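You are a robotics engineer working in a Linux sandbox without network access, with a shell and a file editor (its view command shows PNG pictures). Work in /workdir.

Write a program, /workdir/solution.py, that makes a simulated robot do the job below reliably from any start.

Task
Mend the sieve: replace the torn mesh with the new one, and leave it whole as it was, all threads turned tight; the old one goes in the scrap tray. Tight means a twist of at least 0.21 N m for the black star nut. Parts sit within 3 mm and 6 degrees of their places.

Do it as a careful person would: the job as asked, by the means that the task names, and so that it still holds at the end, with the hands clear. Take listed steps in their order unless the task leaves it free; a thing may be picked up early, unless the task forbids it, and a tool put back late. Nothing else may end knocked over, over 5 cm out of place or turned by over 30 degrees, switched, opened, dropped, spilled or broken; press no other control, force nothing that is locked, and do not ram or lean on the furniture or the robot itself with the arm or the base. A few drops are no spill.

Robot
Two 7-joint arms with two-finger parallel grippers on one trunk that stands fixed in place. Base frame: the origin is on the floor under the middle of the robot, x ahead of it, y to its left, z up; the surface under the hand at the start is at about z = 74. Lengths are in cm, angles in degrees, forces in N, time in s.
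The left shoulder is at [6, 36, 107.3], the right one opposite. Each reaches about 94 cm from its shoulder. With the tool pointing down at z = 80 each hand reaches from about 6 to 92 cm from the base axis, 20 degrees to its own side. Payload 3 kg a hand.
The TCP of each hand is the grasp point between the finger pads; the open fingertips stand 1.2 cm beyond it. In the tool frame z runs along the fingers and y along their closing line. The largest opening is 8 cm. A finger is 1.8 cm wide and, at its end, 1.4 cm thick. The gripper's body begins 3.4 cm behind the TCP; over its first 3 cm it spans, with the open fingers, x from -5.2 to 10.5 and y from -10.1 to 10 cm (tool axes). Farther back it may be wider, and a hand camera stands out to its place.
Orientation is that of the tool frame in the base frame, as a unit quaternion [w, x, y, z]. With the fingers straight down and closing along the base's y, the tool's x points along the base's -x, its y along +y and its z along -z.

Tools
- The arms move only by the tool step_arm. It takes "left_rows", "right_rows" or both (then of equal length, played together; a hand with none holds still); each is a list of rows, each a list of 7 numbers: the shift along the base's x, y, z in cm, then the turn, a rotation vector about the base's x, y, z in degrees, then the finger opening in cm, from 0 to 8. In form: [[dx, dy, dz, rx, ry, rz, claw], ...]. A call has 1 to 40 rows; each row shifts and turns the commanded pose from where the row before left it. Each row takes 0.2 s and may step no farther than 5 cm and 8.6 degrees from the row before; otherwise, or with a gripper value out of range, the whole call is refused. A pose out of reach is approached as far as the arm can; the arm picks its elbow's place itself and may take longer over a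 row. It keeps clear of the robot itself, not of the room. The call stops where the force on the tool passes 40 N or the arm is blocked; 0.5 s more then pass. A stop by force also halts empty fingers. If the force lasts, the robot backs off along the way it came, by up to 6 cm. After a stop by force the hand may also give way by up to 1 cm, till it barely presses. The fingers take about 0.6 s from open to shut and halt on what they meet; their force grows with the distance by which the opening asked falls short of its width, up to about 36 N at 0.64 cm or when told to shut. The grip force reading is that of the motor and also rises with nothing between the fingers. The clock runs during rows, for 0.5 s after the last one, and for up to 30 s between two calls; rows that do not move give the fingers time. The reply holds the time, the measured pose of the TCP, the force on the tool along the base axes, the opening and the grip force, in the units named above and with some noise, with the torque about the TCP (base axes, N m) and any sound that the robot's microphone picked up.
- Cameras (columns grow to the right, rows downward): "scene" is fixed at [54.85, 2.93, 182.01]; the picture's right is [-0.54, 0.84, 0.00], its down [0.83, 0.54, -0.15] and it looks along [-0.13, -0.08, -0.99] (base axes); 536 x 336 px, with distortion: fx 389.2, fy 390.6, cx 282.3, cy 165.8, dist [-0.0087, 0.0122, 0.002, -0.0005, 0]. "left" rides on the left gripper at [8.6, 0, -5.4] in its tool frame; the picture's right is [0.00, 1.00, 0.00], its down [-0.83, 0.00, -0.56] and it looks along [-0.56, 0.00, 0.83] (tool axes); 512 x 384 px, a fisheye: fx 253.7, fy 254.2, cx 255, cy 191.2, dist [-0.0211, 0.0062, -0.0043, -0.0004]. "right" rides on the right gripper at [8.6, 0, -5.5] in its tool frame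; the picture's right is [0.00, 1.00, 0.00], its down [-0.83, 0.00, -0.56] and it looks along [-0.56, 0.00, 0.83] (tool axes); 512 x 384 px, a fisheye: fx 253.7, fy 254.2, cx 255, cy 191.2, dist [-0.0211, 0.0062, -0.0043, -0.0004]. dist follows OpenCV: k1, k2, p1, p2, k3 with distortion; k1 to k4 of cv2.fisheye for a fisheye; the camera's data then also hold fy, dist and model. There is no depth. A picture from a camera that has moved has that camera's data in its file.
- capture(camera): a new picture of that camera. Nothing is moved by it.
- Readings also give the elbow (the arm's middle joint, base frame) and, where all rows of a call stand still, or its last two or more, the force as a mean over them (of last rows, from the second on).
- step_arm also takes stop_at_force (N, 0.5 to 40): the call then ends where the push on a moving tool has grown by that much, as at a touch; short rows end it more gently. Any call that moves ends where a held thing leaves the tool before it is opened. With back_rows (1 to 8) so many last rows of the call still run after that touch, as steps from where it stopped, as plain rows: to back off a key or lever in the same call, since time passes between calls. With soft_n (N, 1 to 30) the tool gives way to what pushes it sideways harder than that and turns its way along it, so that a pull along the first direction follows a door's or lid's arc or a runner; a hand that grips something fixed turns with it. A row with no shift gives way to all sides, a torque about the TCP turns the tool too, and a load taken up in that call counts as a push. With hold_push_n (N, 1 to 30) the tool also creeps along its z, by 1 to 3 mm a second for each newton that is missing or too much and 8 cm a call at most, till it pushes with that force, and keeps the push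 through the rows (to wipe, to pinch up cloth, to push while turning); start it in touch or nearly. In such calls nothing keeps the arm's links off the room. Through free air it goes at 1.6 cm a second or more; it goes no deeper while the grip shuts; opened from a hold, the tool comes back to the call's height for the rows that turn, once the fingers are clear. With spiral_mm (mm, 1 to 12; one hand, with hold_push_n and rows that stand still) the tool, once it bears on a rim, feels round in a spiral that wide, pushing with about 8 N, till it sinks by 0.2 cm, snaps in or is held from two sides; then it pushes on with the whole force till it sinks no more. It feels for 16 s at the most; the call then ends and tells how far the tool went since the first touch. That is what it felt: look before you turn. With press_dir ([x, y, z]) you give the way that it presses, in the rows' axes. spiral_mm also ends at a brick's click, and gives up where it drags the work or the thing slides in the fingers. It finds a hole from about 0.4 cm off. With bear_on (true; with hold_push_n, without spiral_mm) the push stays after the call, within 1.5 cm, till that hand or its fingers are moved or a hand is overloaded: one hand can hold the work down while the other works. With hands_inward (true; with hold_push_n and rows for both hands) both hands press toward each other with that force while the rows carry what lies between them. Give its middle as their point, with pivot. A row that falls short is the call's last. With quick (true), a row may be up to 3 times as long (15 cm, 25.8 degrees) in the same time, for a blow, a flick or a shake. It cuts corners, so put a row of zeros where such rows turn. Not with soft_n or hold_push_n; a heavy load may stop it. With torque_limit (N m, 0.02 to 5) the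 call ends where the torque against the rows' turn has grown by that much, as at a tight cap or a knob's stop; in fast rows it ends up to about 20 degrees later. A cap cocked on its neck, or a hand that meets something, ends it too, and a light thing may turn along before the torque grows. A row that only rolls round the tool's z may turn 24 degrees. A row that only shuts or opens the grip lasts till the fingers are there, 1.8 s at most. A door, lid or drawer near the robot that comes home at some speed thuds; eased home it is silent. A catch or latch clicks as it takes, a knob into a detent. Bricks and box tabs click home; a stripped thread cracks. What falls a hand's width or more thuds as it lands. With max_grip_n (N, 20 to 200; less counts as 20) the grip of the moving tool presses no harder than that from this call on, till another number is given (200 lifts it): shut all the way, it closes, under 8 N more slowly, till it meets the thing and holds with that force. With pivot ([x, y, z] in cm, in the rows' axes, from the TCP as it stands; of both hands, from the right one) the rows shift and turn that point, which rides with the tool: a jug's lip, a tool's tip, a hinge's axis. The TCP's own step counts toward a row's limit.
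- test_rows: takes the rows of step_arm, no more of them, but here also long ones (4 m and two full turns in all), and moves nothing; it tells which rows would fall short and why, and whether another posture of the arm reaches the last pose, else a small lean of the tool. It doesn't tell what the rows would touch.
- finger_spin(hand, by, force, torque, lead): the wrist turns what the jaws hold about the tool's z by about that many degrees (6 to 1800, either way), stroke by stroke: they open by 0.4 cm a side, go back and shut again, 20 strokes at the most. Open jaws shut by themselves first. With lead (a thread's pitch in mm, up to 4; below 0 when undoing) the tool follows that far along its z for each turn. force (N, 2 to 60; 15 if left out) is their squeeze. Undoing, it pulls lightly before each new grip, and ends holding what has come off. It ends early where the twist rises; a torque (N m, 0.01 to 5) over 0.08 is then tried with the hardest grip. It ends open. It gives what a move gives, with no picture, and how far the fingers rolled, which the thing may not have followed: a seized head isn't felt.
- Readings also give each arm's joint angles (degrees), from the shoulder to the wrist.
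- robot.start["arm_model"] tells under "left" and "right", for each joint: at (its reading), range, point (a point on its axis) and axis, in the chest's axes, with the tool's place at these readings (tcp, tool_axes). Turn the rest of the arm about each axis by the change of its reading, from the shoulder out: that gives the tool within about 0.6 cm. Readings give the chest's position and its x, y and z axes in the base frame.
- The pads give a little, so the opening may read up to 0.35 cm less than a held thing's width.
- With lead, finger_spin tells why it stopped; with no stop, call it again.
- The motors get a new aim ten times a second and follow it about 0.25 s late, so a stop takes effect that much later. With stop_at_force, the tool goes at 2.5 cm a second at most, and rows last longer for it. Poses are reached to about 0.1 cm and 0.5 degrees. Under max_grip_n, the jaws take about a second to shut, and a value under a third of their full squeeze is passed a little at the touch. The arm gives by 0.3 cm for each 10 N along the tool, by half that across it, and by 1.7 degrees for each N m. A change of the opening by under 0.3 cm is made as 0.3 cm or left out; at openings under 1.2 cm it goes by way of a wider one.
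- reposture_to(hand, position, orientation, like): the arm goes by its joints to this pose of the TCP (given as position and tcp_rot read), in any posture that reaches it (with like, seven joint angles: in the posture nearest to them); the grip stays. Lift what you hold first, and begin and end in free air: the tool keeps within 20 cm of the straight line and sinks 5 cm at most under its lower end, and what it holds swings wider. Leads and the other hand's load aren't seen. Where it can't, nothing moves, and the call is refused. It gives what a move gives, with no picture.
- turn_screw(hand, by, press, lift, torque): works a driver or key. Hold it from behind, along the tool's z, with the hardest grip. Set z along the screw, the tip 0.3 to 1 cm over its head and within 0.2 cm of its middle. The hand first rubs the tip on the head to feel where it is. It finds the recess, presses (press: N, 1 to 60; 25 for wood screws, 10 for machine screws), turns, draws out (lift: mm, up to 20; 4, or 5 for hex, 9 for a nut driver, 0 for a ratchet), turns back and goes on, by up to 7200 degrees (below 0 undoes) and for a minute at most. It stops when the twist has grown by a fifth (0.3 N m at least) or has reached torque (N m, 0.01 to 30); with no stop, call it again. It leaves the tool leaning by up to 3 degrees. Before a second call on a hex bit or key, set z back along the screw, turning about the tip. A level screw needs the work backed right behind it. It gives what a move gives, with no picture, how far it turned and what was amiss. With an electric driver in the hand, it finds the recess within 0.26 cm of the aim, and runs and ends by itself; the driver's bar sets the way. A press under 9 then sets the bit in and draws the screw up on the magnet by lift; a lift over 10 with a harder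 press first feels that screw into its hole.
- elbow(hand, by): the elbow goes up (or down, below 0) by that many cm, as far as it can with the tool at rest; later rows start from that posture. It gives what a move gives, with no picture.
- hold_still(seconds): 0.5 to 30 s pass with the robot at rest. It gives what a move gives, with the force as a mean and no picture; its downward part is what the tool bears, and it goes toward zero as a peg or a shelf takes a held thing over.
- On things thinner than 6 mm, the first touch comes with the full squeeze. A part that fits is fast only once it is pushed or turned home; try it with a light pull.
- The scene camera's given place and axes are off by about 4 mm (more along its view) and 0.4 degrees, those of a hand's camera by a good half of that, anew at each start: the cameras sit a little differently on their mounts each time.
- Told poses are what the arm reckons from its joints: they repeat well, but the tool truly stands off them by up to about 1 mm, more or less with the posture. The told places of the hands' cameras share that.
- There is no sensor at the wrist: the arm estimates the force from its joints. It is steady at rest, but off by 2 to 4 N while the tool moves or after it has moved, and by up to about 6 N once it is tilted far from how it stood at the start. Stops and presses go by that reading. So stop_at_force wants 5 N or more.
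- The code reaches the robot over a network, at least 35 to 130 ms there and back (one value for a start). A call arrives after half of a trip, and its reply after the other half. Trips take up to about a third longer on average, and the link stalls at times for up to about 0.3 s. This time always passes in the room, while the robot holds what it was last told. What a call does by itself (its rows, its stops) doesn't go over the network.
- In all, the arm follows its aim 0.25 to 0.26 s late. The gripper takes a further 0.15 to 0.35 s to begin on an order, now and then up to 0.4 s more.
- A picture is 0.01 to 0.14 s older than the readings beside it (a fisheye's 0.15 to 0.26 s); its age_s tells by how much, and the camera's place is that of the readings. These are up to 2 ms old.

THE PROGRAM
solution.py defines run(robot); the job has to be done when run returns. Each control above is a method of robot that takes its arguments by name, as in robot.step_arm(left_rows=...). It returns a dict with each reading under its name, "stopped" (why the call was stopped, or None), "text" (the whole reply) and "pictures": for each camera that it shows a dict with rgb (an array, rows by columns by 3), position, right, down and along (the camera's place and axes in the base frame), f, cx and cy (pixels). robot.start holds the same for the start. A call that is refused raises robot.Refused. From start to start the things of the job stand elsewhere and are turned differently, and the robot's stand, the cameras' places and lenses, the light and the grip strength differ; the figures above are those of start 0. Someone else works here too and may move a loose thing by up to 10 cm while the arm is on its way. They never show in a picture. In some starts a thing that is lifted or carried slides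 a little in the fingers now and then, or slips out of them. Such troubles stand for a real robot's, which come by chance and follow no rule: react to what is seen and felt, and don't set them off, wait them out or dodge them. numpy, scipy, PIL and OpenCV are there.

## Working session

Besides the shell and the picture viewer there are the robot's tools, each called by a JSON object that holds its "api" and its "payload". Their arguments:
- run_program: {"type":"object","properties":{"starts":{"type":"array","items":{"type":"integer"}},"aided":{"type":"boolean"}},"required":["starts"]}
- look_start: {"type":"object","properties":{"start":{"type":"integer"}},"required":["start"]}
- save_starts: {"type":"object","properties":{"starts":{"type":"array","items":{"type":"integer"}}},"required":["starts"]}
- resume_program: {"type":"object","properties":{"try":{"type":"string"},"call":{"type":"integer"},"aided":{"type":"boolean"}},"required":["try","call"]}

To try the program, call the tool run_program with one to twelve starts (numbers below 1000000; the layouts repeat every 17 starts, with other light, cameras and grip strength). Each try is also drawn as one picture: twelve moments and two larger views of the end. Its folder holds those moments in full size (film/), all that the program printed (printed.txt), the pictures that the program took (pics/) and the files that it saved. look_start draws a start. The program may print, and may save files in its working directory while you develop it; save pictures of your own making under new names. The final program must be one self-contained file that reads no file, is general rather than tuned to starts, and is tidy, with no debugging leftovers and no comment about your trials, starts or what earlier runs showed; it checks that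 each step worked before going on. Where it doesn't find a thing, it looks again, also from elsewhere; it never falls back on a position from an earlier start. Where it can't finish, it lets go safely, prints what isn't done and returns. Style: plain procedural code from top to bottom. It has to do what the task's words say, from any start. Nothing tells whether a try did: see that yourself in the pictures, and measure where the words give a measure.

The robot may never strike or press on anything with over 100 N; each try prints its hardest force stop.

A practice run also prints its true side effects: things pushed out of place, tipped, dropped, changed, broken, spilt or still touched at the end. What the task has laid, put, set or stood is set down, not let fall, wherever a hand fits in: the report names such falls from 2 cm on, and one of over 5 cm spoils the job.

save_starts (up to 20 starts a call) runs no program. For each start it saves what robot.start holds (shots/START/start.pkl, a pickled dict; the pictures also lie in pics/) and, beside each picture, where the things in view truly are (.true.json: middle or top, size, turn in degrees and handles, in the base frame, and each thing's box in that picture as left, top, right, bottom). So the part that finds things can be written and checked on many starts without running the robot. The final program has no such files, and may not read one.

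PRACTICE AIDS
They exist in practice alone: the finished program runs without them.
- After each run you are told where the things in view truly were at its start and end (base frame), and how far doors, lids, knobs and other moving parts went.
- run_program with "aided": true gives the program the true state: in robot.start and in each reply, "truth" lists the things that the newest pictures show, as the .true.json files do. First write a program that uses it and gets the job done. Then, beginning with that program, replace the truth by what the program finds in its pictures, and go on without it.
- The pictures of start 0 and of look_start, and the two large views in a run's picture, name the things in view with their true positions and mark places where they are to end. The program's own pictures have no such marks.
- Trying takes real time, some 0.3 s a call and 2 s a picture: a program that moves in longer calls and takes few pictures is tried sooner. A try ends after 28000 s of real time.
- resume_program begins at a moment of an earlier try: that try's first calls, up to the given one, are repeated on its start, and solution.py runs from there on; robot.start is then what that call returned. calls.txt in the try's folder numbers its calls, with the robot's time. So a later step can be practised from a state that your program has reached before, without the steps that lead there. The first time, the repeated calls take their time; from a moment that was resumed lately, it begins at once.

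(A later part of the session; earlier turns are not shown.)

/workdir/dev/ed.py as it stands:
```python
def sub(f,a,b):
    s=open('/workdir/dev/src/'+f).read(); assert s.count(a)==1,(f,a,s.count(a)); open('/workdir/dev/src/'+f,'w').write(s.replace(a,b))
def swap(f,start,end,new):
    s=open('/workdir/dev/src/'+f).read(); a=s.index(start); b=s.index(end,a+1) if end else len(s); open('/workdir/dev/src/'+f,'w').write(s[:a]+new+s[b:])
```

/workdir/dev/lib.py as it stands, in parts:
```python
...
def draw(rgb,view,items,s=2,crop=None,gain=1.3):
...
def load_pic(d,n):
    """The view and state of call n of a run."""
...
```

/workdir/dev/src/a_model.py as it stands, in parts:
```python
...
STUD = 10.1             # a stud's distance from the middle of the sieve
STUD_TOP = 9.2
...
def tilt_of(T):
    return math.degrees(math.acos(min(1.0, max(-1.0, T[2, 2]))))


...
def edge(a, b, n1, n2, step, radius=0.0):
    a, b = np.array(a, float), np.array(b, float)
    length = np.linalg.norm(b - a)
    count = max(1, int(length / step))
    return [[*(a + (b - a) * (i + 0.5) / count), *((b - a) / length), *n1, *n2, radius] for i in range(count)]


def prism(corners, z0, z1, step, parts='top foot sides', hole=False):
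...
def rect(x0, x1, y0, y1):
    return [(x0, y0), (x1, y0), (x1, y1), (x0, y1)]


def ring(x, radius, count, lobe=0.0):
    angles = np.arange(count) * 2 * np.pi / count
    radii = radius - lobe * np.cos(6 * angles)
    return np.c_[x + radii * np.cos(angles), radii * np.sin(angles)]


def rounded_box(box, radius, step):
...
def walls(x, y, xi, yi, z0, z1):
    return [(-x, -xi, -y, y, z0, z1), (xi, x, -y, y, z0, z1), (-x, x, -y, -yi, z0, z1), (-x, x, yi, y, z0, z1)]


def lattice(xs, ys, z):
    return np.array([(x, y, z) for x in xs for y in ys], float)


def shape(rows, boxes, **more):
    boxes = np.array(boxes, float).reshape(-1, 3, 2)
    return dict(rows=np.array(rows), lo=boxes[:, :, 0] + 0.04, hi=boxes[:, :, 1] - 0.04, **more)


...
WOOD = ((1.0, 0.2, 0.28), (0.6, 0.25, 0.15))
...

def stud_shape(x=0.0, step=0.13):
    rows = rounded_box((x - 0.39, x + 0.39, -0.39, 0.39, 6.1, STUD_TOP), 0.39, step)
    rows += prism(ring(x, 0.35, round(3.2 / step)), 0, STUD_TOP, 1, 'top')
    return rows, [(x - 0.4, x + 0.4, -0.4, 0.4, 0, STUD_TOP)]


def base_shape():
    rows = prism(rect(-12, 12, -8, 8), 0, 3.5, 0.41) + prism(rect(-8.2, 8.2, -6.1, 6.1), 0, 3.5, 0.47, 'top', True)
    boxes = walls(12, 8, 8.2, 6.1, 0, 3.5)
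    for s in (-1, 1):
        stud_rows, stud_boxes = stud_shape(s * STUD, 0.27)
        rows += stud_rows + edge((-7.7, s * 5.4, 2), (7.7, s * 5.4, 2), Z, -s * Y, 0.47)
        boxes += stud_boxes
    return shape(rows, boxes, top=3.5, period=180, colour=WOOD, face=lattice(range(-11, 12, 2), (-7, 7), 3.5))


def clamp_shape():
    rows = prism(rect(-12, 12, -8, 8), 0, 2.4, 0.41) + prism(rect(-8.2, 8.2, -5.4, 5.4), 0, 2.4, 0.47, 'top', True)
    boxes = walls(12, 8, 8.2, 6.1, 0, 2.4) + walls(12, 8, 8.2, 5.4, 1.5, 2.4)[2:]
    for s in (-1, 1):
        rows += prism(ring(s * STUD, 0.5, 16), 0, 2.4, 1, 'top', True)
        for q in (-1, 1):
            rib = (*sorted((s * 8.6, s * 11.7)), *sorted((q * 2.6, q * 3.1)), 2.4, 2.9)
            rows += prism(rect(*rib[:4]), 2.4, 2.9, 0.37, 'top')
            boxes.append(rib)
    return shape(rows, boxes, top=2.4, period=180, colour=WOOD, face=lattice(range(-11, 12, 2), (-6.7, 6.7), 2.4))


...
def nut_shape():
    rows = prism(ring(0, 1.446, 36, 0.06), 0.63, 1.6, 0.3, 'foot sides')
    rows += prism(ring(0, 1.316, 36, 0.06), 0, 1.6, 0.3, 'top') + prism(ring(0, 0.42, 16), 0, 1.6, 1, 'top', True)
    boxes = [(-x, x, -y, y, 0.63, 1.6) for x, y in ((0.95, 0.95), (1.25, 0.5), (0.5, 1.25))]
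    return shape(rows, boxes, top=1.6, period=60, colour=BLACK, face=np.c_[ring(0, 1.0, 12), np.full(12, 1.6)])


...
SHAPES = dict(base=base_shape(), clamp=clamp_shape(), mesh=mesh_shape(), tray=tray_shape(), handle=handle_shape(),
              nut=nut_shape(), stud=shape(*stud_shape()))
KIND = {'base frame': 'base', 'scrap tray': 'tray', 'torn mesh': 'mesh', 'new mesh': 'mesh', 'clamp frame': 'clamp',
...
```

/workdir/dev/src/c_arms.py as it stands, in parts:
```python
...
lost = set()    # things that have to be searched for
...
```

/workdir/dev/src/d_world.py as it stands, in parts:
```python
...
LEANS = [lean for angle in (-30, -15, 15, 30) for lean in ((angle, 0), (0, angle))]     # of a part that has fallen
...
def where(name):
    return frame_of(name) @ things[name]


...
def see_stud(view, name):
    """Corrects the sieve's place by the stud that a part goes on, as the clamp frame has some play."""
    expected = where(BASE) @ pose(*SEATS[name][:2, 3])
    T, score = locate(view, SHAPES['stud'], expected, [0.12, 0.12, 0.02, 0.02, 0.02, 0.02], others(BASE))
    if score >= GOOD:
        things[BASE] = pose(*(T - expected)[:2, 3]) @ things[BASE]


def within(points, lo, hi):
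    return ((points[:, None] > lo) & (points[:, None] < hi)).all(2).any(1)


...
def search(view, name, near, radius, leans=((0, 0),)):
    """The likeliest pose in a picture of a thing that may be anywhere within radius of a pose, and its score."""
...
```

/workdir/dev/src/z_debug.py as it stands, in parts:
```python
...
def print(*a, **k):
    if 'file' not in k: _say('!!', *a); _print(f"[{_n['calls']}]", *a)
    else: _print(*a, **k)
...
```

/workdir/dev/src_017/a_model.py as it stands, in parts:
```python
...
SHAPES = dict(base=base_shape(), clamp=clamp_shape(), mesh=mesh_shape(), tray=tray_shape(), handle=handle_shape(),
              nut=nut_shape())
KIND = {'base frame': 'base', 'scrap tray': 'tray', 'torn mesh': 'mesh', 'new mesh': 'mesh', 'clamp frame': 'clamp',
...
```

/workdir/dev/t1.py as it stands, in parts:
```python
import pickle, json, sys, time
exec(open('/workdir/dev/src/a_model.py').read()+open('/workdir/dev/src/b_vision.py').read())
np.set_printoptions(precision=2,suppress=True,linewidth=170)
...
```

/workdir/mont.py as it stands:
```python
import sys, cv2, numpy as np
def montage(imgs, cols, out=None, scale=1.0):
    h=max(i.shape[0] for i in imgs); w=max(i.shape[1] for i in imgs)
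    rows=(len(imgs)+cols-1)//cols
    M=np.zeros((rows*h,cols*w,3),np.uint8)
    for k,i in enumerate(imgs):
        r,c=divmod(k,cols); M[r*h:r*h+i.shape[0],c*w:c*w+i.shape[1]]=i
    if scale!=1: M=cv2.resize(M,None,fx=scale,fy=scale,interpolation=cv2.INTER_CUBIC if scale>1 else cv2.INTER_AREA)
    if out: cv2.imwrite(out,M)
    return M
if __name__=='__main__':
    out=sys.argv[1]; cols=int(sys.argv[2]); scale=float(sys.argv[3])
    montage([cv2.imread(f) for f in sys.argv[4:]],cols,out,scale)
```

```bash
cd /workdir && cat dev/src/e_plan.py
```

```text
# ---------------------------------------------------------------- choosing grips and places

GRID = lattice(range(25, 106), range(-42, 76), TABLE)
GRID_ROWS = 81
table = {}      # 'votes': over 0 where the grid shows bare table; 'kept': the place kept for the clamp frame


def survey(views):
    """Notes where these pictures show bare table. A near view counts more than a far one."""
    votes = np.zeros(len(GRID))
    for view in views:
        uv = project(view, GRID)
        light, red, yellow = sample(view['tint'], uv).T
        ray = GRID - view['T'][:3, 3]
        steep = (ray[:, 2] / np.linalg.norm(ray, axis=1)) ** 2
        bare = (light > 0.35) & (red > -0.15) & (red < 0.08) & (yellow < 0.085)
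        seen = (steep > 0.15) & in_picture(view, uv, 8) & ~hidden(view, GRID, others())
        votes += seen * steep * np.where(bare, 1, -1)
    table['votes'] = np.where(votes == 0, table.get('votes', 0), votes)


def seat_of(name):
    """Where a part belongs on the sieve; a nut is first put where it rides on its thread."""
    return where(BASE) @ pose(z=RIDE * (KIND[name] == 'nut')) @ SEATS[name]


def goals_of(name):
    """The poses in which a part may end."""
    if name == 'torn mesh':
        return [where(TRAY) @ pose(z=0.4, yaw=turn) for turn in (0, 180)]
    turns = dict(nut=range(0, 360, 30), mesh=(0, 180)).get(KIND[name], (0,))
    return [seat_of(name) @ pose(yaw=turn) for turn in turns]


def bumps(name, T, grip, caution=1):
    """Whether the hand, with this grip on a thing at T, meets the table or another thing."""
    if KIND[name] != 'nut' and np.linalg.norm(T[:3, 3] - seat_of(name)[:3, 3]) < 1.0 and tilt_of(grip) < 3:
        return False
    hand, body = T @ grip, gripper_shape(GRIPS[KIND[name]][1])
    room = caution * np.array([[0.2, 0.2, 0]] * 6 + [[1, 1, 0.3]])
    lo, hi = body['lo'] - room, body['hi'] + room
    corners = np.vstack([lattice((a[0], b[0]), (a[1], b[1]), a[2]) for a, b in zip(body['lo'], body['hi'])])
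    return carry(hand, corners)[:, 2].min() < TABLE or any(
        within(carry(inv(hand) @ P, np.r_[part['rows'][:, :3], part['face']]), lo, hi).any()
        for part, P in others(name) if apart(P, hand) < 32)


def strain(side, T):
    """How awkward a pose is for an arm; infinite beyond its range."""
    reach, angle, y = apart(shoulder(side), T @ pose(z=HAND)), abs(wrist(side, T)), T[1, 3]
    if not 28 < reach < REACH or angle > 150 or y < -40:
        return math.inf
    return 0.05 * max(0.0, reach - 66) ** 2 + 0.1 * max(0.0, angle - 110) + max(0.0, -30 - y) + 0.5 * tilt_of(T)


def leaning_grips(kind):
    """Grips with a leaning hand, for a part that lies too far out or too near the sieve."""
    return [nudged(raised(grip, 0.2), [0, 0, 0, *lean, 0]) for grip in GRIPS[kind][0] for angle in (10, 16, 22)
            for lean in ((0, angle), (0, -angle), (np.sign(inv(grip)[1, 3].round()) * angle, 0))]


def holds(name, T, grips=(), caution=1):
    """The ways to take a part that lies at T, as (cost, hand, grip). After mishaps, others get their chance."""
    found = [(strain(side, T @ grip) + 0.005 * abs(spin_between(side, arms[side]['aim'], T @ grip))
              + 8 * (side == 'right') + np.random.uniform(0, 2 * link['mishaps']), side, grip)
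             for grip in [*GRIPS[KIND[name]][0], *grips] for side in SIDE]
    return [hold for hold in found if hold[0] < math.inf and not bumps(name, T, hold[2], caution)]


def holds_now(name, *more):
    """The ways to take a part where it is. What is held keeps its hand and grip."""
    return [(0, carrier[name], inv(things[name]))] if carrier[name] in SIDE else holds(name, where(name), *more)


def plan(name, T, ways, goals):
    """The hand, grip and goal that best bring a part from T to one of the goals, or None."""
    options = [(cost + strain(side, goal @ grip) + 0.01 * abs(spin_between(side, T @ grip, goal @ grip)),
                side, grip, goal) for cost, side, grip in ways for goal in goals]
    return next((option[1:] for option in sorted(options, key=lambda option: option[0])
                 if option[0] < math.inf and not bumps(name, option[3], option[2])), None)


def elbow_room(name):
    """For each point of the grid, how far the bare table reaches round it, with this thing left out."""
    free = cv2.medianBlur((table['votes'] > 0).reshape(GRID_ROWS, -1).astype(np.uint8), 3).ravel() > 0
    kept = [(SHAPES['clamp'], table['kept'])] if name != 'clamp frame' and 'kept' in table else []
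    for part, T in others(name) + kept:
        free &= ~within(carry(inv(T), GRID)[:, :2], part['lo'].min(0)[:2] - 0.5, part['hi'].max(0)[:2] + 0.5)
    return cv2.distanceTransform(np.pad(free.reshape(GRID_ROWS, -1), 1).astype(np.uint8), cv2.DIST_L2, 5)[1:-1, 1:-1]


def room_round(name, T, room):
    part = SHAPES[KIND[name]]
    i, j = np.rint(carry(T, np.r_[part['rows'][:, :3], part['face']]) - GRID[0]).astype(int).T[:2]
    return room[np.clip(i, 0, room.shape[0] - 1), np.clip(j, 0, room.shape[1] - 1)].min()


def places(name, side):
    """Yields places on the bare table, the handiest first, each as the poses in which a part fits there."""
    room, now = elbow_room(name), where(name)
    half = min(SHAPES[KIND[name]]['hi'].max(0)[:2])
    reach = np.linalg.norm(GRID[:, :2] - shoulder(side)[:2, 3], axis=1)
    from_sieve = np.linalg.norm(np.maximum(abs(carry(inv(where(BASE)), GRID))[:, :2] - (15, 8), 0), axis=1)
    cost = 0.15 * np.linalg.norm(GRID[:, :2] - now[:2, 3], axis=1) + np.maximum(0, abs(reach - 57) - 11)
    cost += 1.5 * np.maximum(0, 13 - from_sieve)        # the gripper's body needs room beside the sieve
    ranked = sorted((cost[i] + more, margin, i) for margin, more in ((5, 0), (3.5, 3), (2.5, 9), (1.5, 25))
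                    for i in np.flatnonzero((reach < REACH + half) & (room.ravel() > margin + half))[::2])
    for _, margin, i in ranked:
        goals = [pose(*GRID[i], yaw_of(now) + turn) for turn in range(0, 360, 15 if half > 5 else 45)]
        yield [goal for goal in goals if room_round(name, goal, room) > margin]


def free_place(name):
    """The hand, grip and goal for setting a part aside, such that it can be taken from there to where it ends."""
    leaning = leaning_grips(KIND[name])
    ways = holds_now(name) or holds_now(name, leaning) or holds_now(name, leaning, -1)
    if not ways:
        raise GiveUp(f'the {name} lies where it cannot be gripped')
    side = min(ways, key=lambda way: way[0])[1]
    for goals in islice((goals for goals in places(name, side) if plan(name, where(name), ways, goals)), 100):
        goals = [goal for goal in goals if plan(name, goal, holds(name, goal), goals_of(name))]
        choice = plan(name, where(name), ways, goals)
        if choice:
            return choice
    raise GiveUp(f'there is no room for the {name}')
```

```bash
cd /workdir && cat dev/src/f_job.py dev/src/z_debug.py
```

```text
# ---------------------------------------------------------------- handling parts

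def attempt(step, *arguments):
    """Runs a step, and after a mishap gets clear, finds what is missing and runs it again."""
    for link['mishaps'] in range(8):
        try:
            for name in sorted(lost):
                find(name)
                note_if_seated(name)
            return step(*arguments)
        except (Mishap, link['robot'].Refused) as mishap:
            print('Trying again:', mishap)
            get_clear()
    raise GiveUp('a step failed again and again')


def get_clear():
    for side, arm in arms.items():
        try:
            arm['aim'] = arm['at']
            if not load_of(side) and arm['opening'] == 0:
                play(side, finger_rows(side, min(8.0, reading(side, 'gripper_width') + 0.8)))
            rise(side)
        except (Mishap, link['robot'].Refused) as mishap:
            print('While getting clear:', mishap)


def seated(name):
    """Whether a part sits where it belongs on the sieve. A nut may ride high, and a handle lean, till it is tight."""
    T, seat, period = where(name), seat_of(name), SHAPES[KIND[name]]['period']
    high, askew = T[2, 3] - seat[2, 3], wrap((yaw_of(T) - yaw_of(seat)) * 360 / period) * period / 360
    if apart(T, seat) > 0.6:
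        return False
    if KIND[name] == 'nut':
        return -RIDE - 0.3 < high < 0.35 and tilt_of(T) < 7
    if name in HANDLES and name not in map(UNDER.get, tight):
        return -0.3 < high < 0.6 and abs(askew) < 5 and tilt_of(T) < 12
    return abs(high) < 0.3 and abs(askew) < 5 and tilt_of(T) < 3


def note_if_seated(name):
    if name in SEATS and seated(name):
        hand_over(name, BASE)
        if name == 'clamp frame':
            things[name] = SEATS[name]


def see_closely(side, name, shift):
    """Corrects the pose of a thing under the hand, and that of the sieve if the thing is on it."""
    view = look(side)
    if carrier[name] == BASE:
        must_see(view, BASE, shift)
        must_see(view, name, 0.12, 0.12, 2.5 if name in HANDLES else 0.7)
    else:
        must_see(view, name, shift, shift * 0.7, shift * 3)


def pick_up(name, side, grip):
    _, opening, (least, most) = GRIPS[KIND[name]]
    ready(side)
    travel(side, raised(where(name) @ grip, 7), opening)
    see_closely(side, name, 0.6)
    move(side, raised(grip_pose(side, name, grip), 2.4))
    see_closely(side, name, 0.15)
    if lower(side, trimmed(side, grip_pose(side, name, grip))) > 0.3:
        raise Mishap(f'the fingers met something over the {name}')
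    play(side, finger_rows(side, 0.0))
    if not least < reading(side, 'gripper_width') < most:
        raise Mishap(f'the fingers did not get hold of the {name}')
    leaning = name in HANDLES and carrier[name] == BASE
    hand_over(name, side)
    askew = math.degrees(math.atan2(things[name][1, 2], things[name][2, 2]))
    things[name] = nudged(pose(), [0, 0, 0, askew, 0, 0]) @ things[name]       # the pads square the part up
    if leaning:
        move(side, trimmed(side, raised(seat_of(name), 0.5) @ inv(things[name])))
    rise(side)


def grip_pose(side, name, grip):
    """The hand's pose on a thing: upright unless it really leans, and for a nut turned as the hand is."""
    T = where(name)
    if KIND[name] == 'nut':
        T = T @ pose(yaw=wrap(yaw_of(arms[side]['aim']) - yaw_of(T @ grip)))
    T = T @ grip
    return T if tilt_of(T) > 3 else pose(*T[:3, 3], yaw_of(T))


def let_go(side, name):
    hand_over(name, None)
    play(side, finger_rows(side, max(1.8, reading(side, 'gripper_width') + 0.7)))
    move(side, raised(arms[side]['aim'], 7), 2.5)


def get_hold(name):
    """Makes sure that a part is held by a hand that can bring it to where it ends. Returns the hand and the goal."""
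    choice = plan(name, where(name), holds_now(name), goals_of(name))
    if not choice:
        park(name)
        raise Mishap(f'the {name} needed another grip')
    side, grip, goal = choice
    if carrier[name] != side:
        pick_up(name, side, grip)
    return side, goal


def set_down(side, name, goal):
    """Sets a held thing down at goal, over which the hand stands, and sees where it has come to rest."""
    see_load(look(side), name)
    T = goal @ inv(things[name])
    move(side, raised(T, 1.0), 2.5)
    if lower(side, raised(T, -0.15)) > 0.7:
        table['votes'][np.linalg.norm(GRID[:, :2] - goal[:2, 3], axis=1) < 4] = -1
        raise Mishap(f'something lies under the {name}')
    let_go(side, name)
    must_see(look(side), name, 0.3, 0.12, 1.0)


def park(name):
    side, grip, goal = free_place(name)
    if carrier[name] != side:
        pick_up(name, side, grip)
    travel(side, raised(goal, 5) @ inv(things[name]))
    set_down(side, name, goal)


def take_off(name):
    """Takes a part off the sieve and sets it on the table. One that fell on the way may stay where it lies clear."""
    if carrier[name] is not None or in_the_way(name):
        park(name)


def in_the_way(name):
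    points = carry(inv(where(BASE)) @ where(name), SHAPES[KIND[name]]['rows'][:, :3])
    return within(points[:, :2], (-16, -11), (16, 11)).any() or tilt_of(where(name)) > 5


def in_tray(name):
    T = inv(where(TRAY)) @ where(name)
    return carrier[name] is None and T[2, 3] < 1.0 and tilt_of(T) < 4 and abs(T[0, 3]) < 5 and abs(T[1, 3]) < 4


def scrap(name):
    if not in_tray(name):
        side, goal = get_hold(name)
        goal = inv(where(TRAY)) @ goal
        travel(side, raised(where(TRAY) @ goal, 9) @ inv(things[name]))
        must_see(look(side), TRAY, 1.0, 0.2, 0.2)
        move(side, raised(where(TRAY) @ goal, 4.2) @ inv(things[name]), 2.5)
        set_down(side, name, where(TRAY) @ goal)
    if not in_tray(name):
        raise Mishap(f'the {name} does not lie in the tray')


def put_on(name):
    """Puts a part in its place on the sieve and sees that it sits there."""
    if carrier[name] == BASE:
        return
    side, goal = get_hold(name)
    insert(side, name, inv(where(BASE)) @ goal)
    let_go(side, name)
    turned[name] = 0
    if name in HANDLES:
        things[name] = things[name] @ LEANING
    view = look(side)
    must_see(view, name, 0.2, 0.3, 4 if name in HANDLES else 2)
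    must_see(view, BASE, 0.2)
    note_if_seated(name)
    if carrier[name] != BASE:
        raise Mishap(f'the {name} does not sit right')


def look_past_frame(side, home, name):
    """A held frame hides all on its side of the hand, so the base frame is looked at from over its middle."""
    travel(side, pose(*where(BASE)[:2, 3], SAFE + 1, yaw_of(home)) @ pose(-3, math.copysign(2, things[name][1, 3])))
    view = look(side)
    see_load(view, name)
    must_see(view, BASE, 0.4)


def insert(side, name, seat):
    """Lines a held part up with its seat by the camera, leads it in and lowers it home."""
    kind, arm = KIND[name], arms[side]
    frame, corners = kind in ('clamp', 'mesh'), SHAPES[kind]['rows'][:, :3]

    def hand_pose(height):
        goal = where(BASE) @ pose(z=height) @ seat
        if kind == 'nut':
            goal = pose(*goal[:3, 3], yaw_of(where(name)))
        return goal @ inv(things[name])

    def straight_to(height):
        return raised(arm['aim'], hand_pose(height)[2, 3] - arm['aim'][2, 3])

    for tries in range(4):
        if frame:
            look_past_frame(side, hand_pose(0), name)
        if frame or not tries:
            travel(side, hand_pose(ENTRY[kind] + 1.8))
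        for height, shift in ((0.7, 0.4), (0.25, 0.1)):
            view = look(side)
            score = see_load(view, name)
            if not frame:
                must_see(view, BASE, shift)
                see_stud(view, name)
            move(side, trimmed(side, hand_pose(ENTRY[kind] + height)))
        before, unloaded = things[name], reading(side, 'force')[2]
        inside = trimmed(side, hand_pose(ENTRY[kind] - 0.8))
        if frame and tries:
            move(side, raised(inside, 0.8))
            wiggle(side, 0.5, 0.12 + 0.05 * tries)
        blocked = lower(side, inside) > 0.35 or reading(side, 'force')[2] > unloaded + 6.5
        if blocked and not frame:
            play(side, finger_rows(side, 0.0) * 3, hold_push_n=8, spiral_mm=4)
            arm['aim'] = arm['at']
            blocked = arm['at'][2, 3] - inside[2, 3] > 0.35
        if not blocked and see_load(look(side), name) > score - 0.17:
            if (carry(things[name], corners) - carry(before, corners))[:, 2].max() < 0.35:
                break
        move(side, straight_to(ENTRY[kind] + 1.8), 1.5)
    else:
        raise Mishap(f'the {name} does not go on')
    home = straight_to(-0.12)
    if lower(side, home) > 0.35:
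        wiggle(side, 0.3, 0.15)
        if lower(side, home) > 0.6:
            raise Mishap(f'the {name} does not go home')


# ---------------------------------------------------------------- the nuts

def nut_hand(name):
    return 'left' if apart(shoulder('left'), where(name)) < REACH - 1.5 else 'right'


def open_angles(side, name, sense):
    """The wrist angles at which the open fingers clear the handle's bar, the longest stroke in this sense first."""
    angles = [-sense * angle for angle in range(140, -100, -5)]
    along = yaw_of(where(BASE))
    return [a for a in angles if abs(wrap(2 * (yaw_of(with_wrist(side, where(name), a)) - along))) < 84]


def grip_nut(side, name, angle):
    """Grips a nut on its stud with this wrist angle, after a fresh look from just over it."""
    arm = arms[side]

    def on_nut():
        return raised(with_wrist(side, where(name), angle), 1.55)

    if apart(arm['aim'], where(name)) < 1:
        rows = finger_rows(side, 3.5)
        rows += rows_to(side, pose(*arm['aim'][:2, 3], on_nut()[2, 3] + 1.8, yaw_of(arm['aim'])))
        rows += roll_rows(side, 0) * 2 + finger_rows(side, GRIPS['nut'][1])
        play(side, rows + roll_rows(side, angle - wrist(side, arm['aim'])))
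    else:
        travel(side, raised(on_nut(), 7), GRIPS['nut'][1])
        see_closely(side, name, 0.6)
        move(side, raised(on_nut(), 1.8))
    see_closely(side, name, 0.25)
    if lower(side, pose(*(arm['aim'] - arm['at'])[:3, 3]) @ on_nut()) > 0.3:
        raise Mishap(f'the fingers met something beside the {name}')
    play(side, finger_rows(side, 0.0))
    least, most = GRIPS['nut'][2]
    if not least < reading(side, 'gripper_width') < most:
        raise Mishap(f'the fingers did not get hold of the {name}')


def turn_nut(side, name, angle, place, press=0.0):
    """Turns the gripped nut, counter-clockwise for an angle over 0, and follows it along its thread.

    Each stroke also draws the nut a little toward place, or the loose sieve would creep away.
    """
    back = np.clip(0.6 * (place - where(name))[:2, 3], -0.2, 0.2)
    play(side, roll_rows(side, angle, (*back, angle / 360 * PITCH - press)))
    turned[name] += abs(angle)
    height = np.clip(things[name][2, 3] - SEATS[name][2, 3] + angle / 360 * PITCH, 0, RIDE)
    things[name] = pose(*things[name][:2, 3], SEATS[name][2, 3] + height, yaw_of(things[name]) + angle)


def unscrew(name):
    """Undoes a nut till it lifts without the sieve, and keeps hold of it."""
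    if carrier[name] != BASE:
        return
    side = nut_hand(name)
    ready(side)
    tight.discard(name)
    things[UNDER[name]], place = SEATS[UNDER[name]] @ LEANING, where(name)
    for enough in (THREAD + 300, THREAD + 700, THREAD + 1500):
        while True:
            start = open_angles(side, name, 1)[0]
            grip_nut(side, name, start)
            turn_nut(side, name, float(np.clip(enough - turned[name], 0, 140 - start)), place)
            if turned[name] >= enough - 1:
                break
        hand_over(name, side)
        before = where(BASE)
        move(side, raised(arms[side]['aim'], 0.7), 0.25)
        must_see(look(side), BASE, 0.2, 0.25, 1.5)
        if (where(BASE) @ SEATS[name])[2, 3] - (before @ SEATS[name])[2, 3] < 0.3:
            rise(side)
            return
        things[BASE] = before
        move(side, raised(arms[side]['aim'], -0.7), 0.25)
        hand_over(name, BASE)
    raise GiveUp(f'the {name} does not come off')


def run_down(side, name):
    """Screws a nut down in long strokes till it is a little short of its seat."""
    place = where(name)
    for _ in range(25):
        start = open_angles(side, name, -1)[0]
        grip_nut(side, name, start)
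        seen_height = things[name][2, 3] - SEATS[name][2, 3]
        left = max(THREAD - 150 - turned[name], (seen_height - 0.3) / PITCH * 360)
        if left < 1:
            return
        turn_nut(side, name, -min(left, 140 + start), place, 0.12 * (seen_height > RIDE - 0.2))
    raise GiveUp(f'the {name} does not take the thread')


def grip_flats(side, name):
    """Grips a nut where it is narrowest, as the fingers cannot slip there."""
    widths = {}
    for angle in open_angles(side, name, -1)[:12:3]:
        grip_nut(side, name, angle)
        widths[angle] = reading(side, 'gripper_width')
        if widths[angle] < 2.8:
            return
    if widths[angle] > min(widths.values()):
        grip_nut(side, name, min(widths, key=widths.get))


def tighten(name):
    """Turns a nut till the whole sieve begins to turn with it.

    The wrist's own reading of a twist is too coarse, so the sieve's friction on the table serves as the gauge.
    With the sieve pressed down by 10 N, it takes about 0.5 N m to turn it.
    """
    side = nut_hand(name)
    ready(side)
    run_down(side, name)
    things[UNDER[name]] = SEATS[UNDER[name]]
    while turned[name] < THREAD + 1100:
        grip_flats(side, name)
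        unloaded = reading(side, 'force')[2]
        move(side, raised(arms[side]['aim'], -0.3))
        must_see(look(side), BASE, 0.2)
        while wrist(side, arms[side]['aim']) > -140:
            push, before = reading(side, 'force')[2] - unloaded, yaw_of(where(BASE))
            turn_nut(side, name, -6, where(name), float(np.clip(0.015 * (10 - push), -0.1, 0.1)))
            must_see(look(side), BASE, 0.5)
            if push > 6 and wrap(before - yaw_of(where(BASE))) > 2.5:
                move(side, raised(arms[side]['aim'], 0.3))
                play(side, finger_rows(side, 3.4))
                rise(side)
                tight.add(name)
                return
    raise GiveUp(f'the {name} does not get tight')


# ---------------------------------------------------------------- the job

def begin(robot):
    link.update(robot=robot, mishaps=0)
    for store in (arms, things, carrier, lost, table, turned, tight):
        store.clear()
    arms.update(left={}, right={})
    turned.update(dict.fromkeys(NUTS, 0))
    tight.update(NUTS)
    take_reply(robot.start)
    for side, arm in arms.items():
        view = make_view(robot.start['pictures'][side])
        mount = inv(arm['at']) @ view['T']
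        arm.update({'aim': arm['at'], 'opening': 8.0, 'told mount': mount, 'mount': mount, 'cast': view['grey'], 'ready': False})
    for name in KIND:
        on_sieve = name in SEATS and name != 'new mesh'
        things[name], carrier[name] = (SEATS[name], BASE) if on_sieve else (pose(60, 10, TABLE), None)
    lost.update((BASE, TRAY, 'new mesh'))
    views = [view_of(camera, robot.start['pictures'][camera]) for camera in ('left', 'right', 'scene')]
    for name in (BASE, TRAY, 'new mesh'):
        for view in views:
            T, score = search(view, name, pose(60, 15), 42)
            if score > GOOD + 0.1:
                things[name] = T
                lost.discard(name)
                break
    survey(views[:2])


def look_round():
    survey(calibrate('left'))
    table['kept'] = free_place('clamp frame')[2]


def inspect():
    """Looks the finished sieve over from both ends. Returns what is amiss."""
    for name in NUTS:
        side = nut_hand(name)
        travel(side, viewpoint(side, where(name), open_angles(side, name, -1)[0] * 0.5, SAFE + 2), 8.0)
        view = look(side)
        must_see(view, BASE, 0.6)
        for part in ('clamp frame', UNDER[name], name):
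            must_see(view, part, 0.15, 0.15, 1.0)
    high = [name for name in NUTS if (inv(where(BASE) @ SEATS[name]) @ where(name))[2, 3] > 0.25]
    return [f'The {name} does not sit right.' for name in SEATS
            if name != 'torn mesh' and (name in high or not seated(name))]


def leave(side):
    """Sets down what the hand may still hold, and takes the hand away."""
    for last_resort in (False, True):
        try:
            name = load_of(side)
            if name and last_resort:
                lower(side, raised(arms[side]['aim'], TABLE - where(name)[2, 3]))
                let_go(side, name)
            elif name:
                park(name)
            get_clear()
            return rest(side)
        except (Mishap, GiveUp, link['robot'].Refused) as mishap:
            print('While leaving:', mishap)


def run(robot):
    steps = [('look round', look_round)]
    for name in NUTS:
        steps += [(f'undo the {name}', unscrew, name), (f'put the {name} aside', take_off, name)]
    steps += [(f'take the {name} off', take_off, name) for name in (*HANDLES, 'clamp frame')]
    steps += [('put the torn mesh in the scrap tray', scrap, 'torn mesh')]
    steps += [(f'put the {name} on', put_on, name) for name in ('new mesh', 'clamp frame', *HANDLES)]
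    for name in NUTS:
        steps += [(f'put the {name} on', put_on, name), (f'tighten the {name}', tighten, name)]
    begin(robot)
    try:
        while steps:
            attempt(*steps[0][1:])
            steps.pop(0)
        print(' '.join(attempt(inspect)) or 'The sieve is mended.')
    except GiveUp as reason:
        print(f'Stopped, as {reason}. Not done:', '; '.join(step[0] for step in steps))
    for side in SIDE:
        leave(side)


# ================================================================ development aids
import pickle as _pk, os as _os, traceback as _tb
_log = open('log.txt', 'w'); _n = dict(calls=0, pics=0); _truth = {}
np.set_printoptions(precision=2, suppress=True, linewidth=200)
def _say(*a): print(f"[{_n['calls']}|{link['reply']['t']:.0f}s]", *a, file=_log, flush=True)
def _p(T): return f"({T[0,3]:.2f} {T[1,3]:.2f} {T[2,3]:.2f} y{yaw_of(T):.1f} t{tilt_of(T):.1f})"
_TN = {'base frame': 'sieve base frame', 'clamp frame': 'sieve clamp frame', 'first nut': 'black star nut', 'second nut': 'black star nut', 'first handle': 'green sieve handle', 'second handle': 'green sieve handle'}
def _true(name, T):
    c = T @ pose(1.6) if KIND[name] == 'handle' else T
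    xs = [x for x in _truth.get('now', []) if x['name'] == _TN.get(name, name) and 'centre' in x]
    if not xs: return ''
    x = min(xs, key=lambda x: np.hypot(x['centre'][0] - c[0, 3], x['centre'][1] - c[1, 3]))
    m = carry(c, [0, 0, x['size'][2] / 2]); per = SHAPES[KIND[name]]['period']
    return f"err {m - x['centre']} y{wrap((yaw_of(T) - x['yaw']) * 360 / per) * per / 360:.1f} truetilt {x['tilt']}"
class _Robot:
    def __init__(s, r): s._r = r; s.start = r.start; s.Refused = r.Refused
    def __getattr__(s, k):
        def call(**kw):
            r = getattr(s._r, k)(**kw); _n['calls'] += 1
            if k == 'capture':
                t = r.get('truth'); _truth['now'] = (t['things'] if isinstance(t, dict) else t) or []
            else:
                h = kw.get('hand') or ('left' if 'left_rows' in kw else 'right'); o = {a: b for a, b in kw.items() if 'rows' not in a and k == 'step_arm'}
                print(f"[{_n['calls']}|{r['t']:.0f}s]   {k[:4]} {h[0]} n{len(kw.get(h + '_rows', []))} {r[h + '_position']} aim {_p(arms[h]['aim'])} F{r[h + '_force']} w{r[h + '_gripper_width']} j3 {r[h + '_joint angles'][2]}", o or '', (r['stopped'] or '')[:110], *[l for l in r['text'].split('\n') if 'sound' in l or 'heard' in l or 'went since' in l], file=_log, flush=True)
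            return r
        return call
_look = look
def look(camera):
    v = _look(camera)
    _pk.dump(dict(camera=camera, T=v['T'], arms=arms, things=things, carrier=carrier, lost=lost, width=reading(camera, 'gripper_width') if camera in SIDE else 0, truth=_truth.get('now')), open(f"s{_n['calls']:04d}.pkl", 'wb'))
    return v
_locate = locate; _scores = []
def locate(*a, **k):
    r = _locate(*a, **k); _scores.append(round(float(r[1]), 2)); return r
_see = see
def see(view, name, *sp):
    _scores.clear(); ok = _see(view, name, *sp); _say('  see', name, _scores, _p(where(name)), _true(name, where(name)), '' if ok else 'FAILED'); return ok
_see_load = see_load
def see_load(view, name):
    _scores.clear()
    try: return _see_load(view, name)
    finally: _say('  load', name, _scores, _p(things[name]), _true(name, where(name)))
_see_stud = see_stud
def see_stud(view, name):
    _scores.clear(); b = where(BASE); _see_stud(view, name); _say('  stud', _scores, (where(BASE) - b)[:2, 3])
_search = search
def search(view, name, *a):
    keep = _scores[:]; _scores.clear(); T, s = _search(view, name, *a); _say('  search', view['side'], name, _scores, round(s, 2), T is not None and _p(T)); _scores[:] = keep; return T, s
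_attempt = attempt
def attempt(step, *a):
    if True:
        _say('STEP', step.__name__, *a)
        _pk.dump((arms, things, carrier, lost, table, turned, tight, _n), open(f"state{_n['calls']:04d}.pkl", 'wb'))
    return _attempt(step, *a)
_print = print
def print(*a, **k):
    if 'file' not in k: _say('!!', *a); _print(f"[{_n['calls']}]", *a)
    else: _print(*a, **k)
_run = run
def run(robot):
    try: _run(_Robot(robot))
    except Exception: _print(_tb.format_exc(), file=_log, flush=True); raise
    _say('END', {k: round(v) for k, v in turned.items()}, gap(arms['left']['told mount'], arms['left']['mount']))
```

```bash
cd /workdir && cat dev/ed.py dev/lib.py dev/lg.sh dev/sum.py; ls; ls tries 2>/dev/null | tail -20
```

```text
def sub(f,a,b):
    s=open('/workdir/dev/src/'+f).read(); assert s.count(a)==1,(f,a,s.count(a)); open('/workdir/dev/src/'+f,'w').write(s.replace(a,b))
def swap(f,start,end,new):
    s=open('/workdir/dev/src/'+f).read(); a=s.index(start); b=s.index(end,a+1) if end else len(s); open('/workdir/dev/src/'+f,'w').write(s[:a]+new+s[b:])
import pickle, json, sys, time, glob, os
sys.path.insert(0,'/workdir')
from mont import montage
exec(''.join(open(f).read() for f in sorted(glob.glob('/workdir/dev/src/[a-y]_*.py'))))
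np.set_printoptions(precision=2,suppress=True,linewidth=170)
def draw(rgb,view,items,s=2,crop=None,gain=1.3):
    im=cv2.resize((255*(np.asarray(rgb)[:,:,::-1]/255)**(1/gain)).astype(np.uint8),None,fx=s,fy=s,interpolation=cv2.INTER_CUBIC)
    for k,(sh,T) in enumerate(items):
        P,t=outline(view,sh,T,items[:k]+items[k+1:])
        if not len(P): continue
        uv,n,w,off=profiles(view,T,P,t,1)
        for p,ww in zip(uv,w.max(1)):
            cv2.circle(im,(int((p[0]+.5)*s*8-4),int((p[1]+.5)*s*8-4)),7,(255,255,0) if ww>0.15 else (255,0,255),-1,cv2.LINE_AA,3)
    if crop: im=im[int(crop[1]*s):int(crop[3]*s),int(crop[0]*s):int(crop[2]*s)]
    return im
def load_state(f):
    for store,new in zip((arms,things,carrier,lost,table,turned,tight),pickle.load(open(f,'rb'))): store.clear(); store.update(new)
def pic_files(d): return sorted(f for f in glob.glob(d+'/pics/*.png') if not os.path.basename(f).startswith('000'))
def load_pic(d,n):
    """The view and state of call n of a run."""
    ss=sorted(glob.glob(d+'/s[0-9]*.pkl')); k=ss.index(f'{d}/s{n:04d}.pkl'); s=pickle.load(open(ss[k],'rb'))
    f=[x for x in glob.glob(f'{d}/pics/*_{s["camera"]}.png') if int(os.path.basename(x).split('_')[0])==PICNO(d,n)][0]
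    p=json.load(open(f[:-4]+'.json')); p['rgb']=cv2.imread(f)[:,:,::-1].copy()
    for store,new in ((arms,s['arms']),(things,s['things']),(carrier,s['carrier']),(lost,s['lost'])): store.clear(); store.update(new)
    v=make_view(p,arms[s['camera']]['cast'] if s['camera'] in SIDE else None); v['T']=s['T']; v['rgb']=p['rgb']; v['truth']=s['truth']
    if s['camera'] in SIDE: v.update(side=s['camera'],blockers=[(gripper_shape(s['width']),arms[s['camera']]['at'])])
    return v
def PICNO(d,n):
    ss=sorted(glob.glob(d+'/s[0-9]*.pkl')); return int(os.path.basename(pic_files(d)[ss.index(f'{d}/s{n:04d}.pkl')]).split('_')[0])
def map_image(k=3):
    im=np.repeat((table['votes']>0).reshape(GRID_ROWS,-1,1),3,2).astype(np.uint8)*110+40; im=cv2.resize(im,None,fx=k,fy=k,interpolation=0)
    for n in things:
        for p in carry(where(n),SHAPES[KIND[n]]['rows'][:,:3]): cv2.circle(im,(int((p[1]+42.5)*k),int((p[0]-24.5)*k)),0,dict(nut=(0,0,0),handle=(0,255,0),tray=(0,0,255),mesh=(255,255,255)).get(KIND[n],(0,200,255)),-1)
    return im
#!/bin/sh
# lg.sh run_start from to
awk -F'[[|]' -v a=$2 -v b=$3 '$2>=a && $2<=b' /workdir/runs/$1/log.txt | sed "s/ truetilt 0 *$//; s/stopped in row \([0-9]*\) ([a-z]* hand): the force on the tool changed.*/TOUCH\1/; s/{'stop_at_force': \([0-9]*\)}/saf\1/; s/  */ /g; s/, / /g; s/ frame//" | cut -c1-${4:-170}
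import re,sys,glob,collections,numpy as np
for d in sorted(glob.glob(f'/workdir/runs/{sys.argv[1]}*')):
    sc=collections.defaultdict(list); step=''; out=[]
    for l in open(d+'/log.txt'):
        l=l.replace('np.float64','').rstrip()
        if 'STEP' in l: step=l.split('STEP ')[1]
        m=re.match(r'\[(\d+)\|\d+s\]\s+(see|load) (.*?) \[(.*?)\] \(.*?\)(?: err \[(.*?)\] y(\S+))?',l)
        if m:
            s=max(float(x.strip('() ')) for x in m[4].split(',')); e=np.array(m[5].split(),float) if m[5] else np.zeros(3)
            sc[(m[2]+' '+m[3].replace('first ','').replace('second ',''))].append((s,np.hypot(*e[:2]) if 'look_round' not in step else 0,int(m[1])))
        if '!!' in l or 'END' in l or 'Error' in l or ('stopped' in l and 'as was asked' not in l) or 'sound' in l or 'heard' in l: out.append('   '+step[:22]+' '+re.sub(r'aim \(.*?\) ','',l)[:170])
    print(d.split('/')[-1],'; '.join(f"{k} {min(v)[0]:.2f}@{min(v)[2]}"+(f" e{max(x[1] for x in v):.2f}@{max(v,key=lambda x:x[1])[2]}" if max(x[1] for x in v)>0.2 else '') for k,v in sc.items()))
    if len(sys.argv)<3: print('\n'.join(out[:14]))
__pycache__
dev
mk.sh
mont.py
pics
runs
shots
solution.py
start0
view
```

```bash
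cd /workdir && cp -r dev/src dev/src_020pre && cat > /tmp/e3.py <<'EOF'
exec(open('dev/ed.py').read())
swap('d_world.py','def see_stud','def within','')
sub('f_job.py',"                see_stud(view, name)\n","")
sub('a_model.py',"              nut=nut_shape(), stud=shape(*stud_shape()))","              nut=nut_shape())")
swap('z_debug.py','_see_stud = see_stud','_search = search','')
swap('a_model.py','def stud_shape','def clamp_shape','''def base_shape():
    rows = prism(rect(-12, 12, -8, 8), 0, 3.5, 0.41) + prism(rect(-8.2, 8.2, -6.1, 6.1), 0, 3.5, 0.47, 'top', True)
    boxes = walls(12, 8, 8.2, 6.1, 0, 3.5)
    for s in (-1, 1):
        x = s * STUD
        rows += rounded_box((x - 0.39, x + 0.39, -0.39, 0.39, 6.1, STUD_TOP), 0.39, 0.27)
        rows += prism(ring(x, 0.35, 12), 0, STUD_TOP, 1, 'top')
        rows += edge((-7.7, s * 5.4, 2), (7.7, s * 5.4, 2), Z, -s * Y, 0.47)
        boxes.append((x - 0.4, x + 0.4, -0.4, 0.4, 0, STUD_TOP))
    return shape(rows, boxes, top=3.5, period=180, colour=WOOD, face=lattice(range(-11, 12, 2), (-7, 7), 3.5))


''')
sub('f_job.py',"""        arm.update({'aim': arm['at'], 'opening': 8.0, 'told mount': mount, 'mount': mount, 'cast': view['grey'], 'ready': False})
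""","""        arm.update({'told mount': mount}, mount=mount, cast=view['grey'], aim=arm['at'], opening=8.0, ready=False)
""")
EOF
python /tmp/e3.py && ./mk.sh && cat > dev/t11.py <<'EOF'
exec(open('/workdir/dev/lib.py').read())
d='/workdir/runs/019_start10'; ims=[]
for n in (262,265,272,275):
    try: v=load_pic(d,n)
    except Exception as e: print(n,e); continue
    last=where('clamp frame'); lost.add('clamp frame')
    t=time.process_time(); T0,s0=search(v,'clamp frame',last,16); t1=time.process_time(); T,s=search(v,'clamp frame',last,8,LEANS)
    print(n,round(s0,2),round(s,2),T is not None and (T[:3,3],round(tilt_of(T),1)),round(t1-t,1),round(time.process_time()-t1,1),[ (x['centre'],x['tilt']) for x in v['truth'] if 'clamp' in x['name']])
    ims.append(draw(v['rgb'],v,[(SHAPES['clamp'],T)] if T is not None else [],1))
cv2.imwrite('/workdir/view/a.png',np.vstack([np.hstack(ims[:2]),np.hstack(ims[2:4])]))
EOF
python dev/t11.py
```

```text
1497 solution.py
262 0.47 0.86 (array([47.38, 14.47, 82.86]), 30.7) 3.7 14.8 [([46.6, 14.4, 84.1], 31)]
265 0.48 0.78 (array([47.37, 14.53, 82.86]), 30.2) 4.1 16.9 [([46.6, 14.4, 84.1], 31)]
272 0.47 0.85 (array([47.4 , 14.49, 82.87]), 30.6) 3.5 15.1 [([46.6, 14.4, 84.1], 31)]
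275 0.63 0.83 (array([47.36, 14.47, 82.88]), 30.9) 3.0 16.0 [([46.6, 14.4, 84.1], 31)]
```

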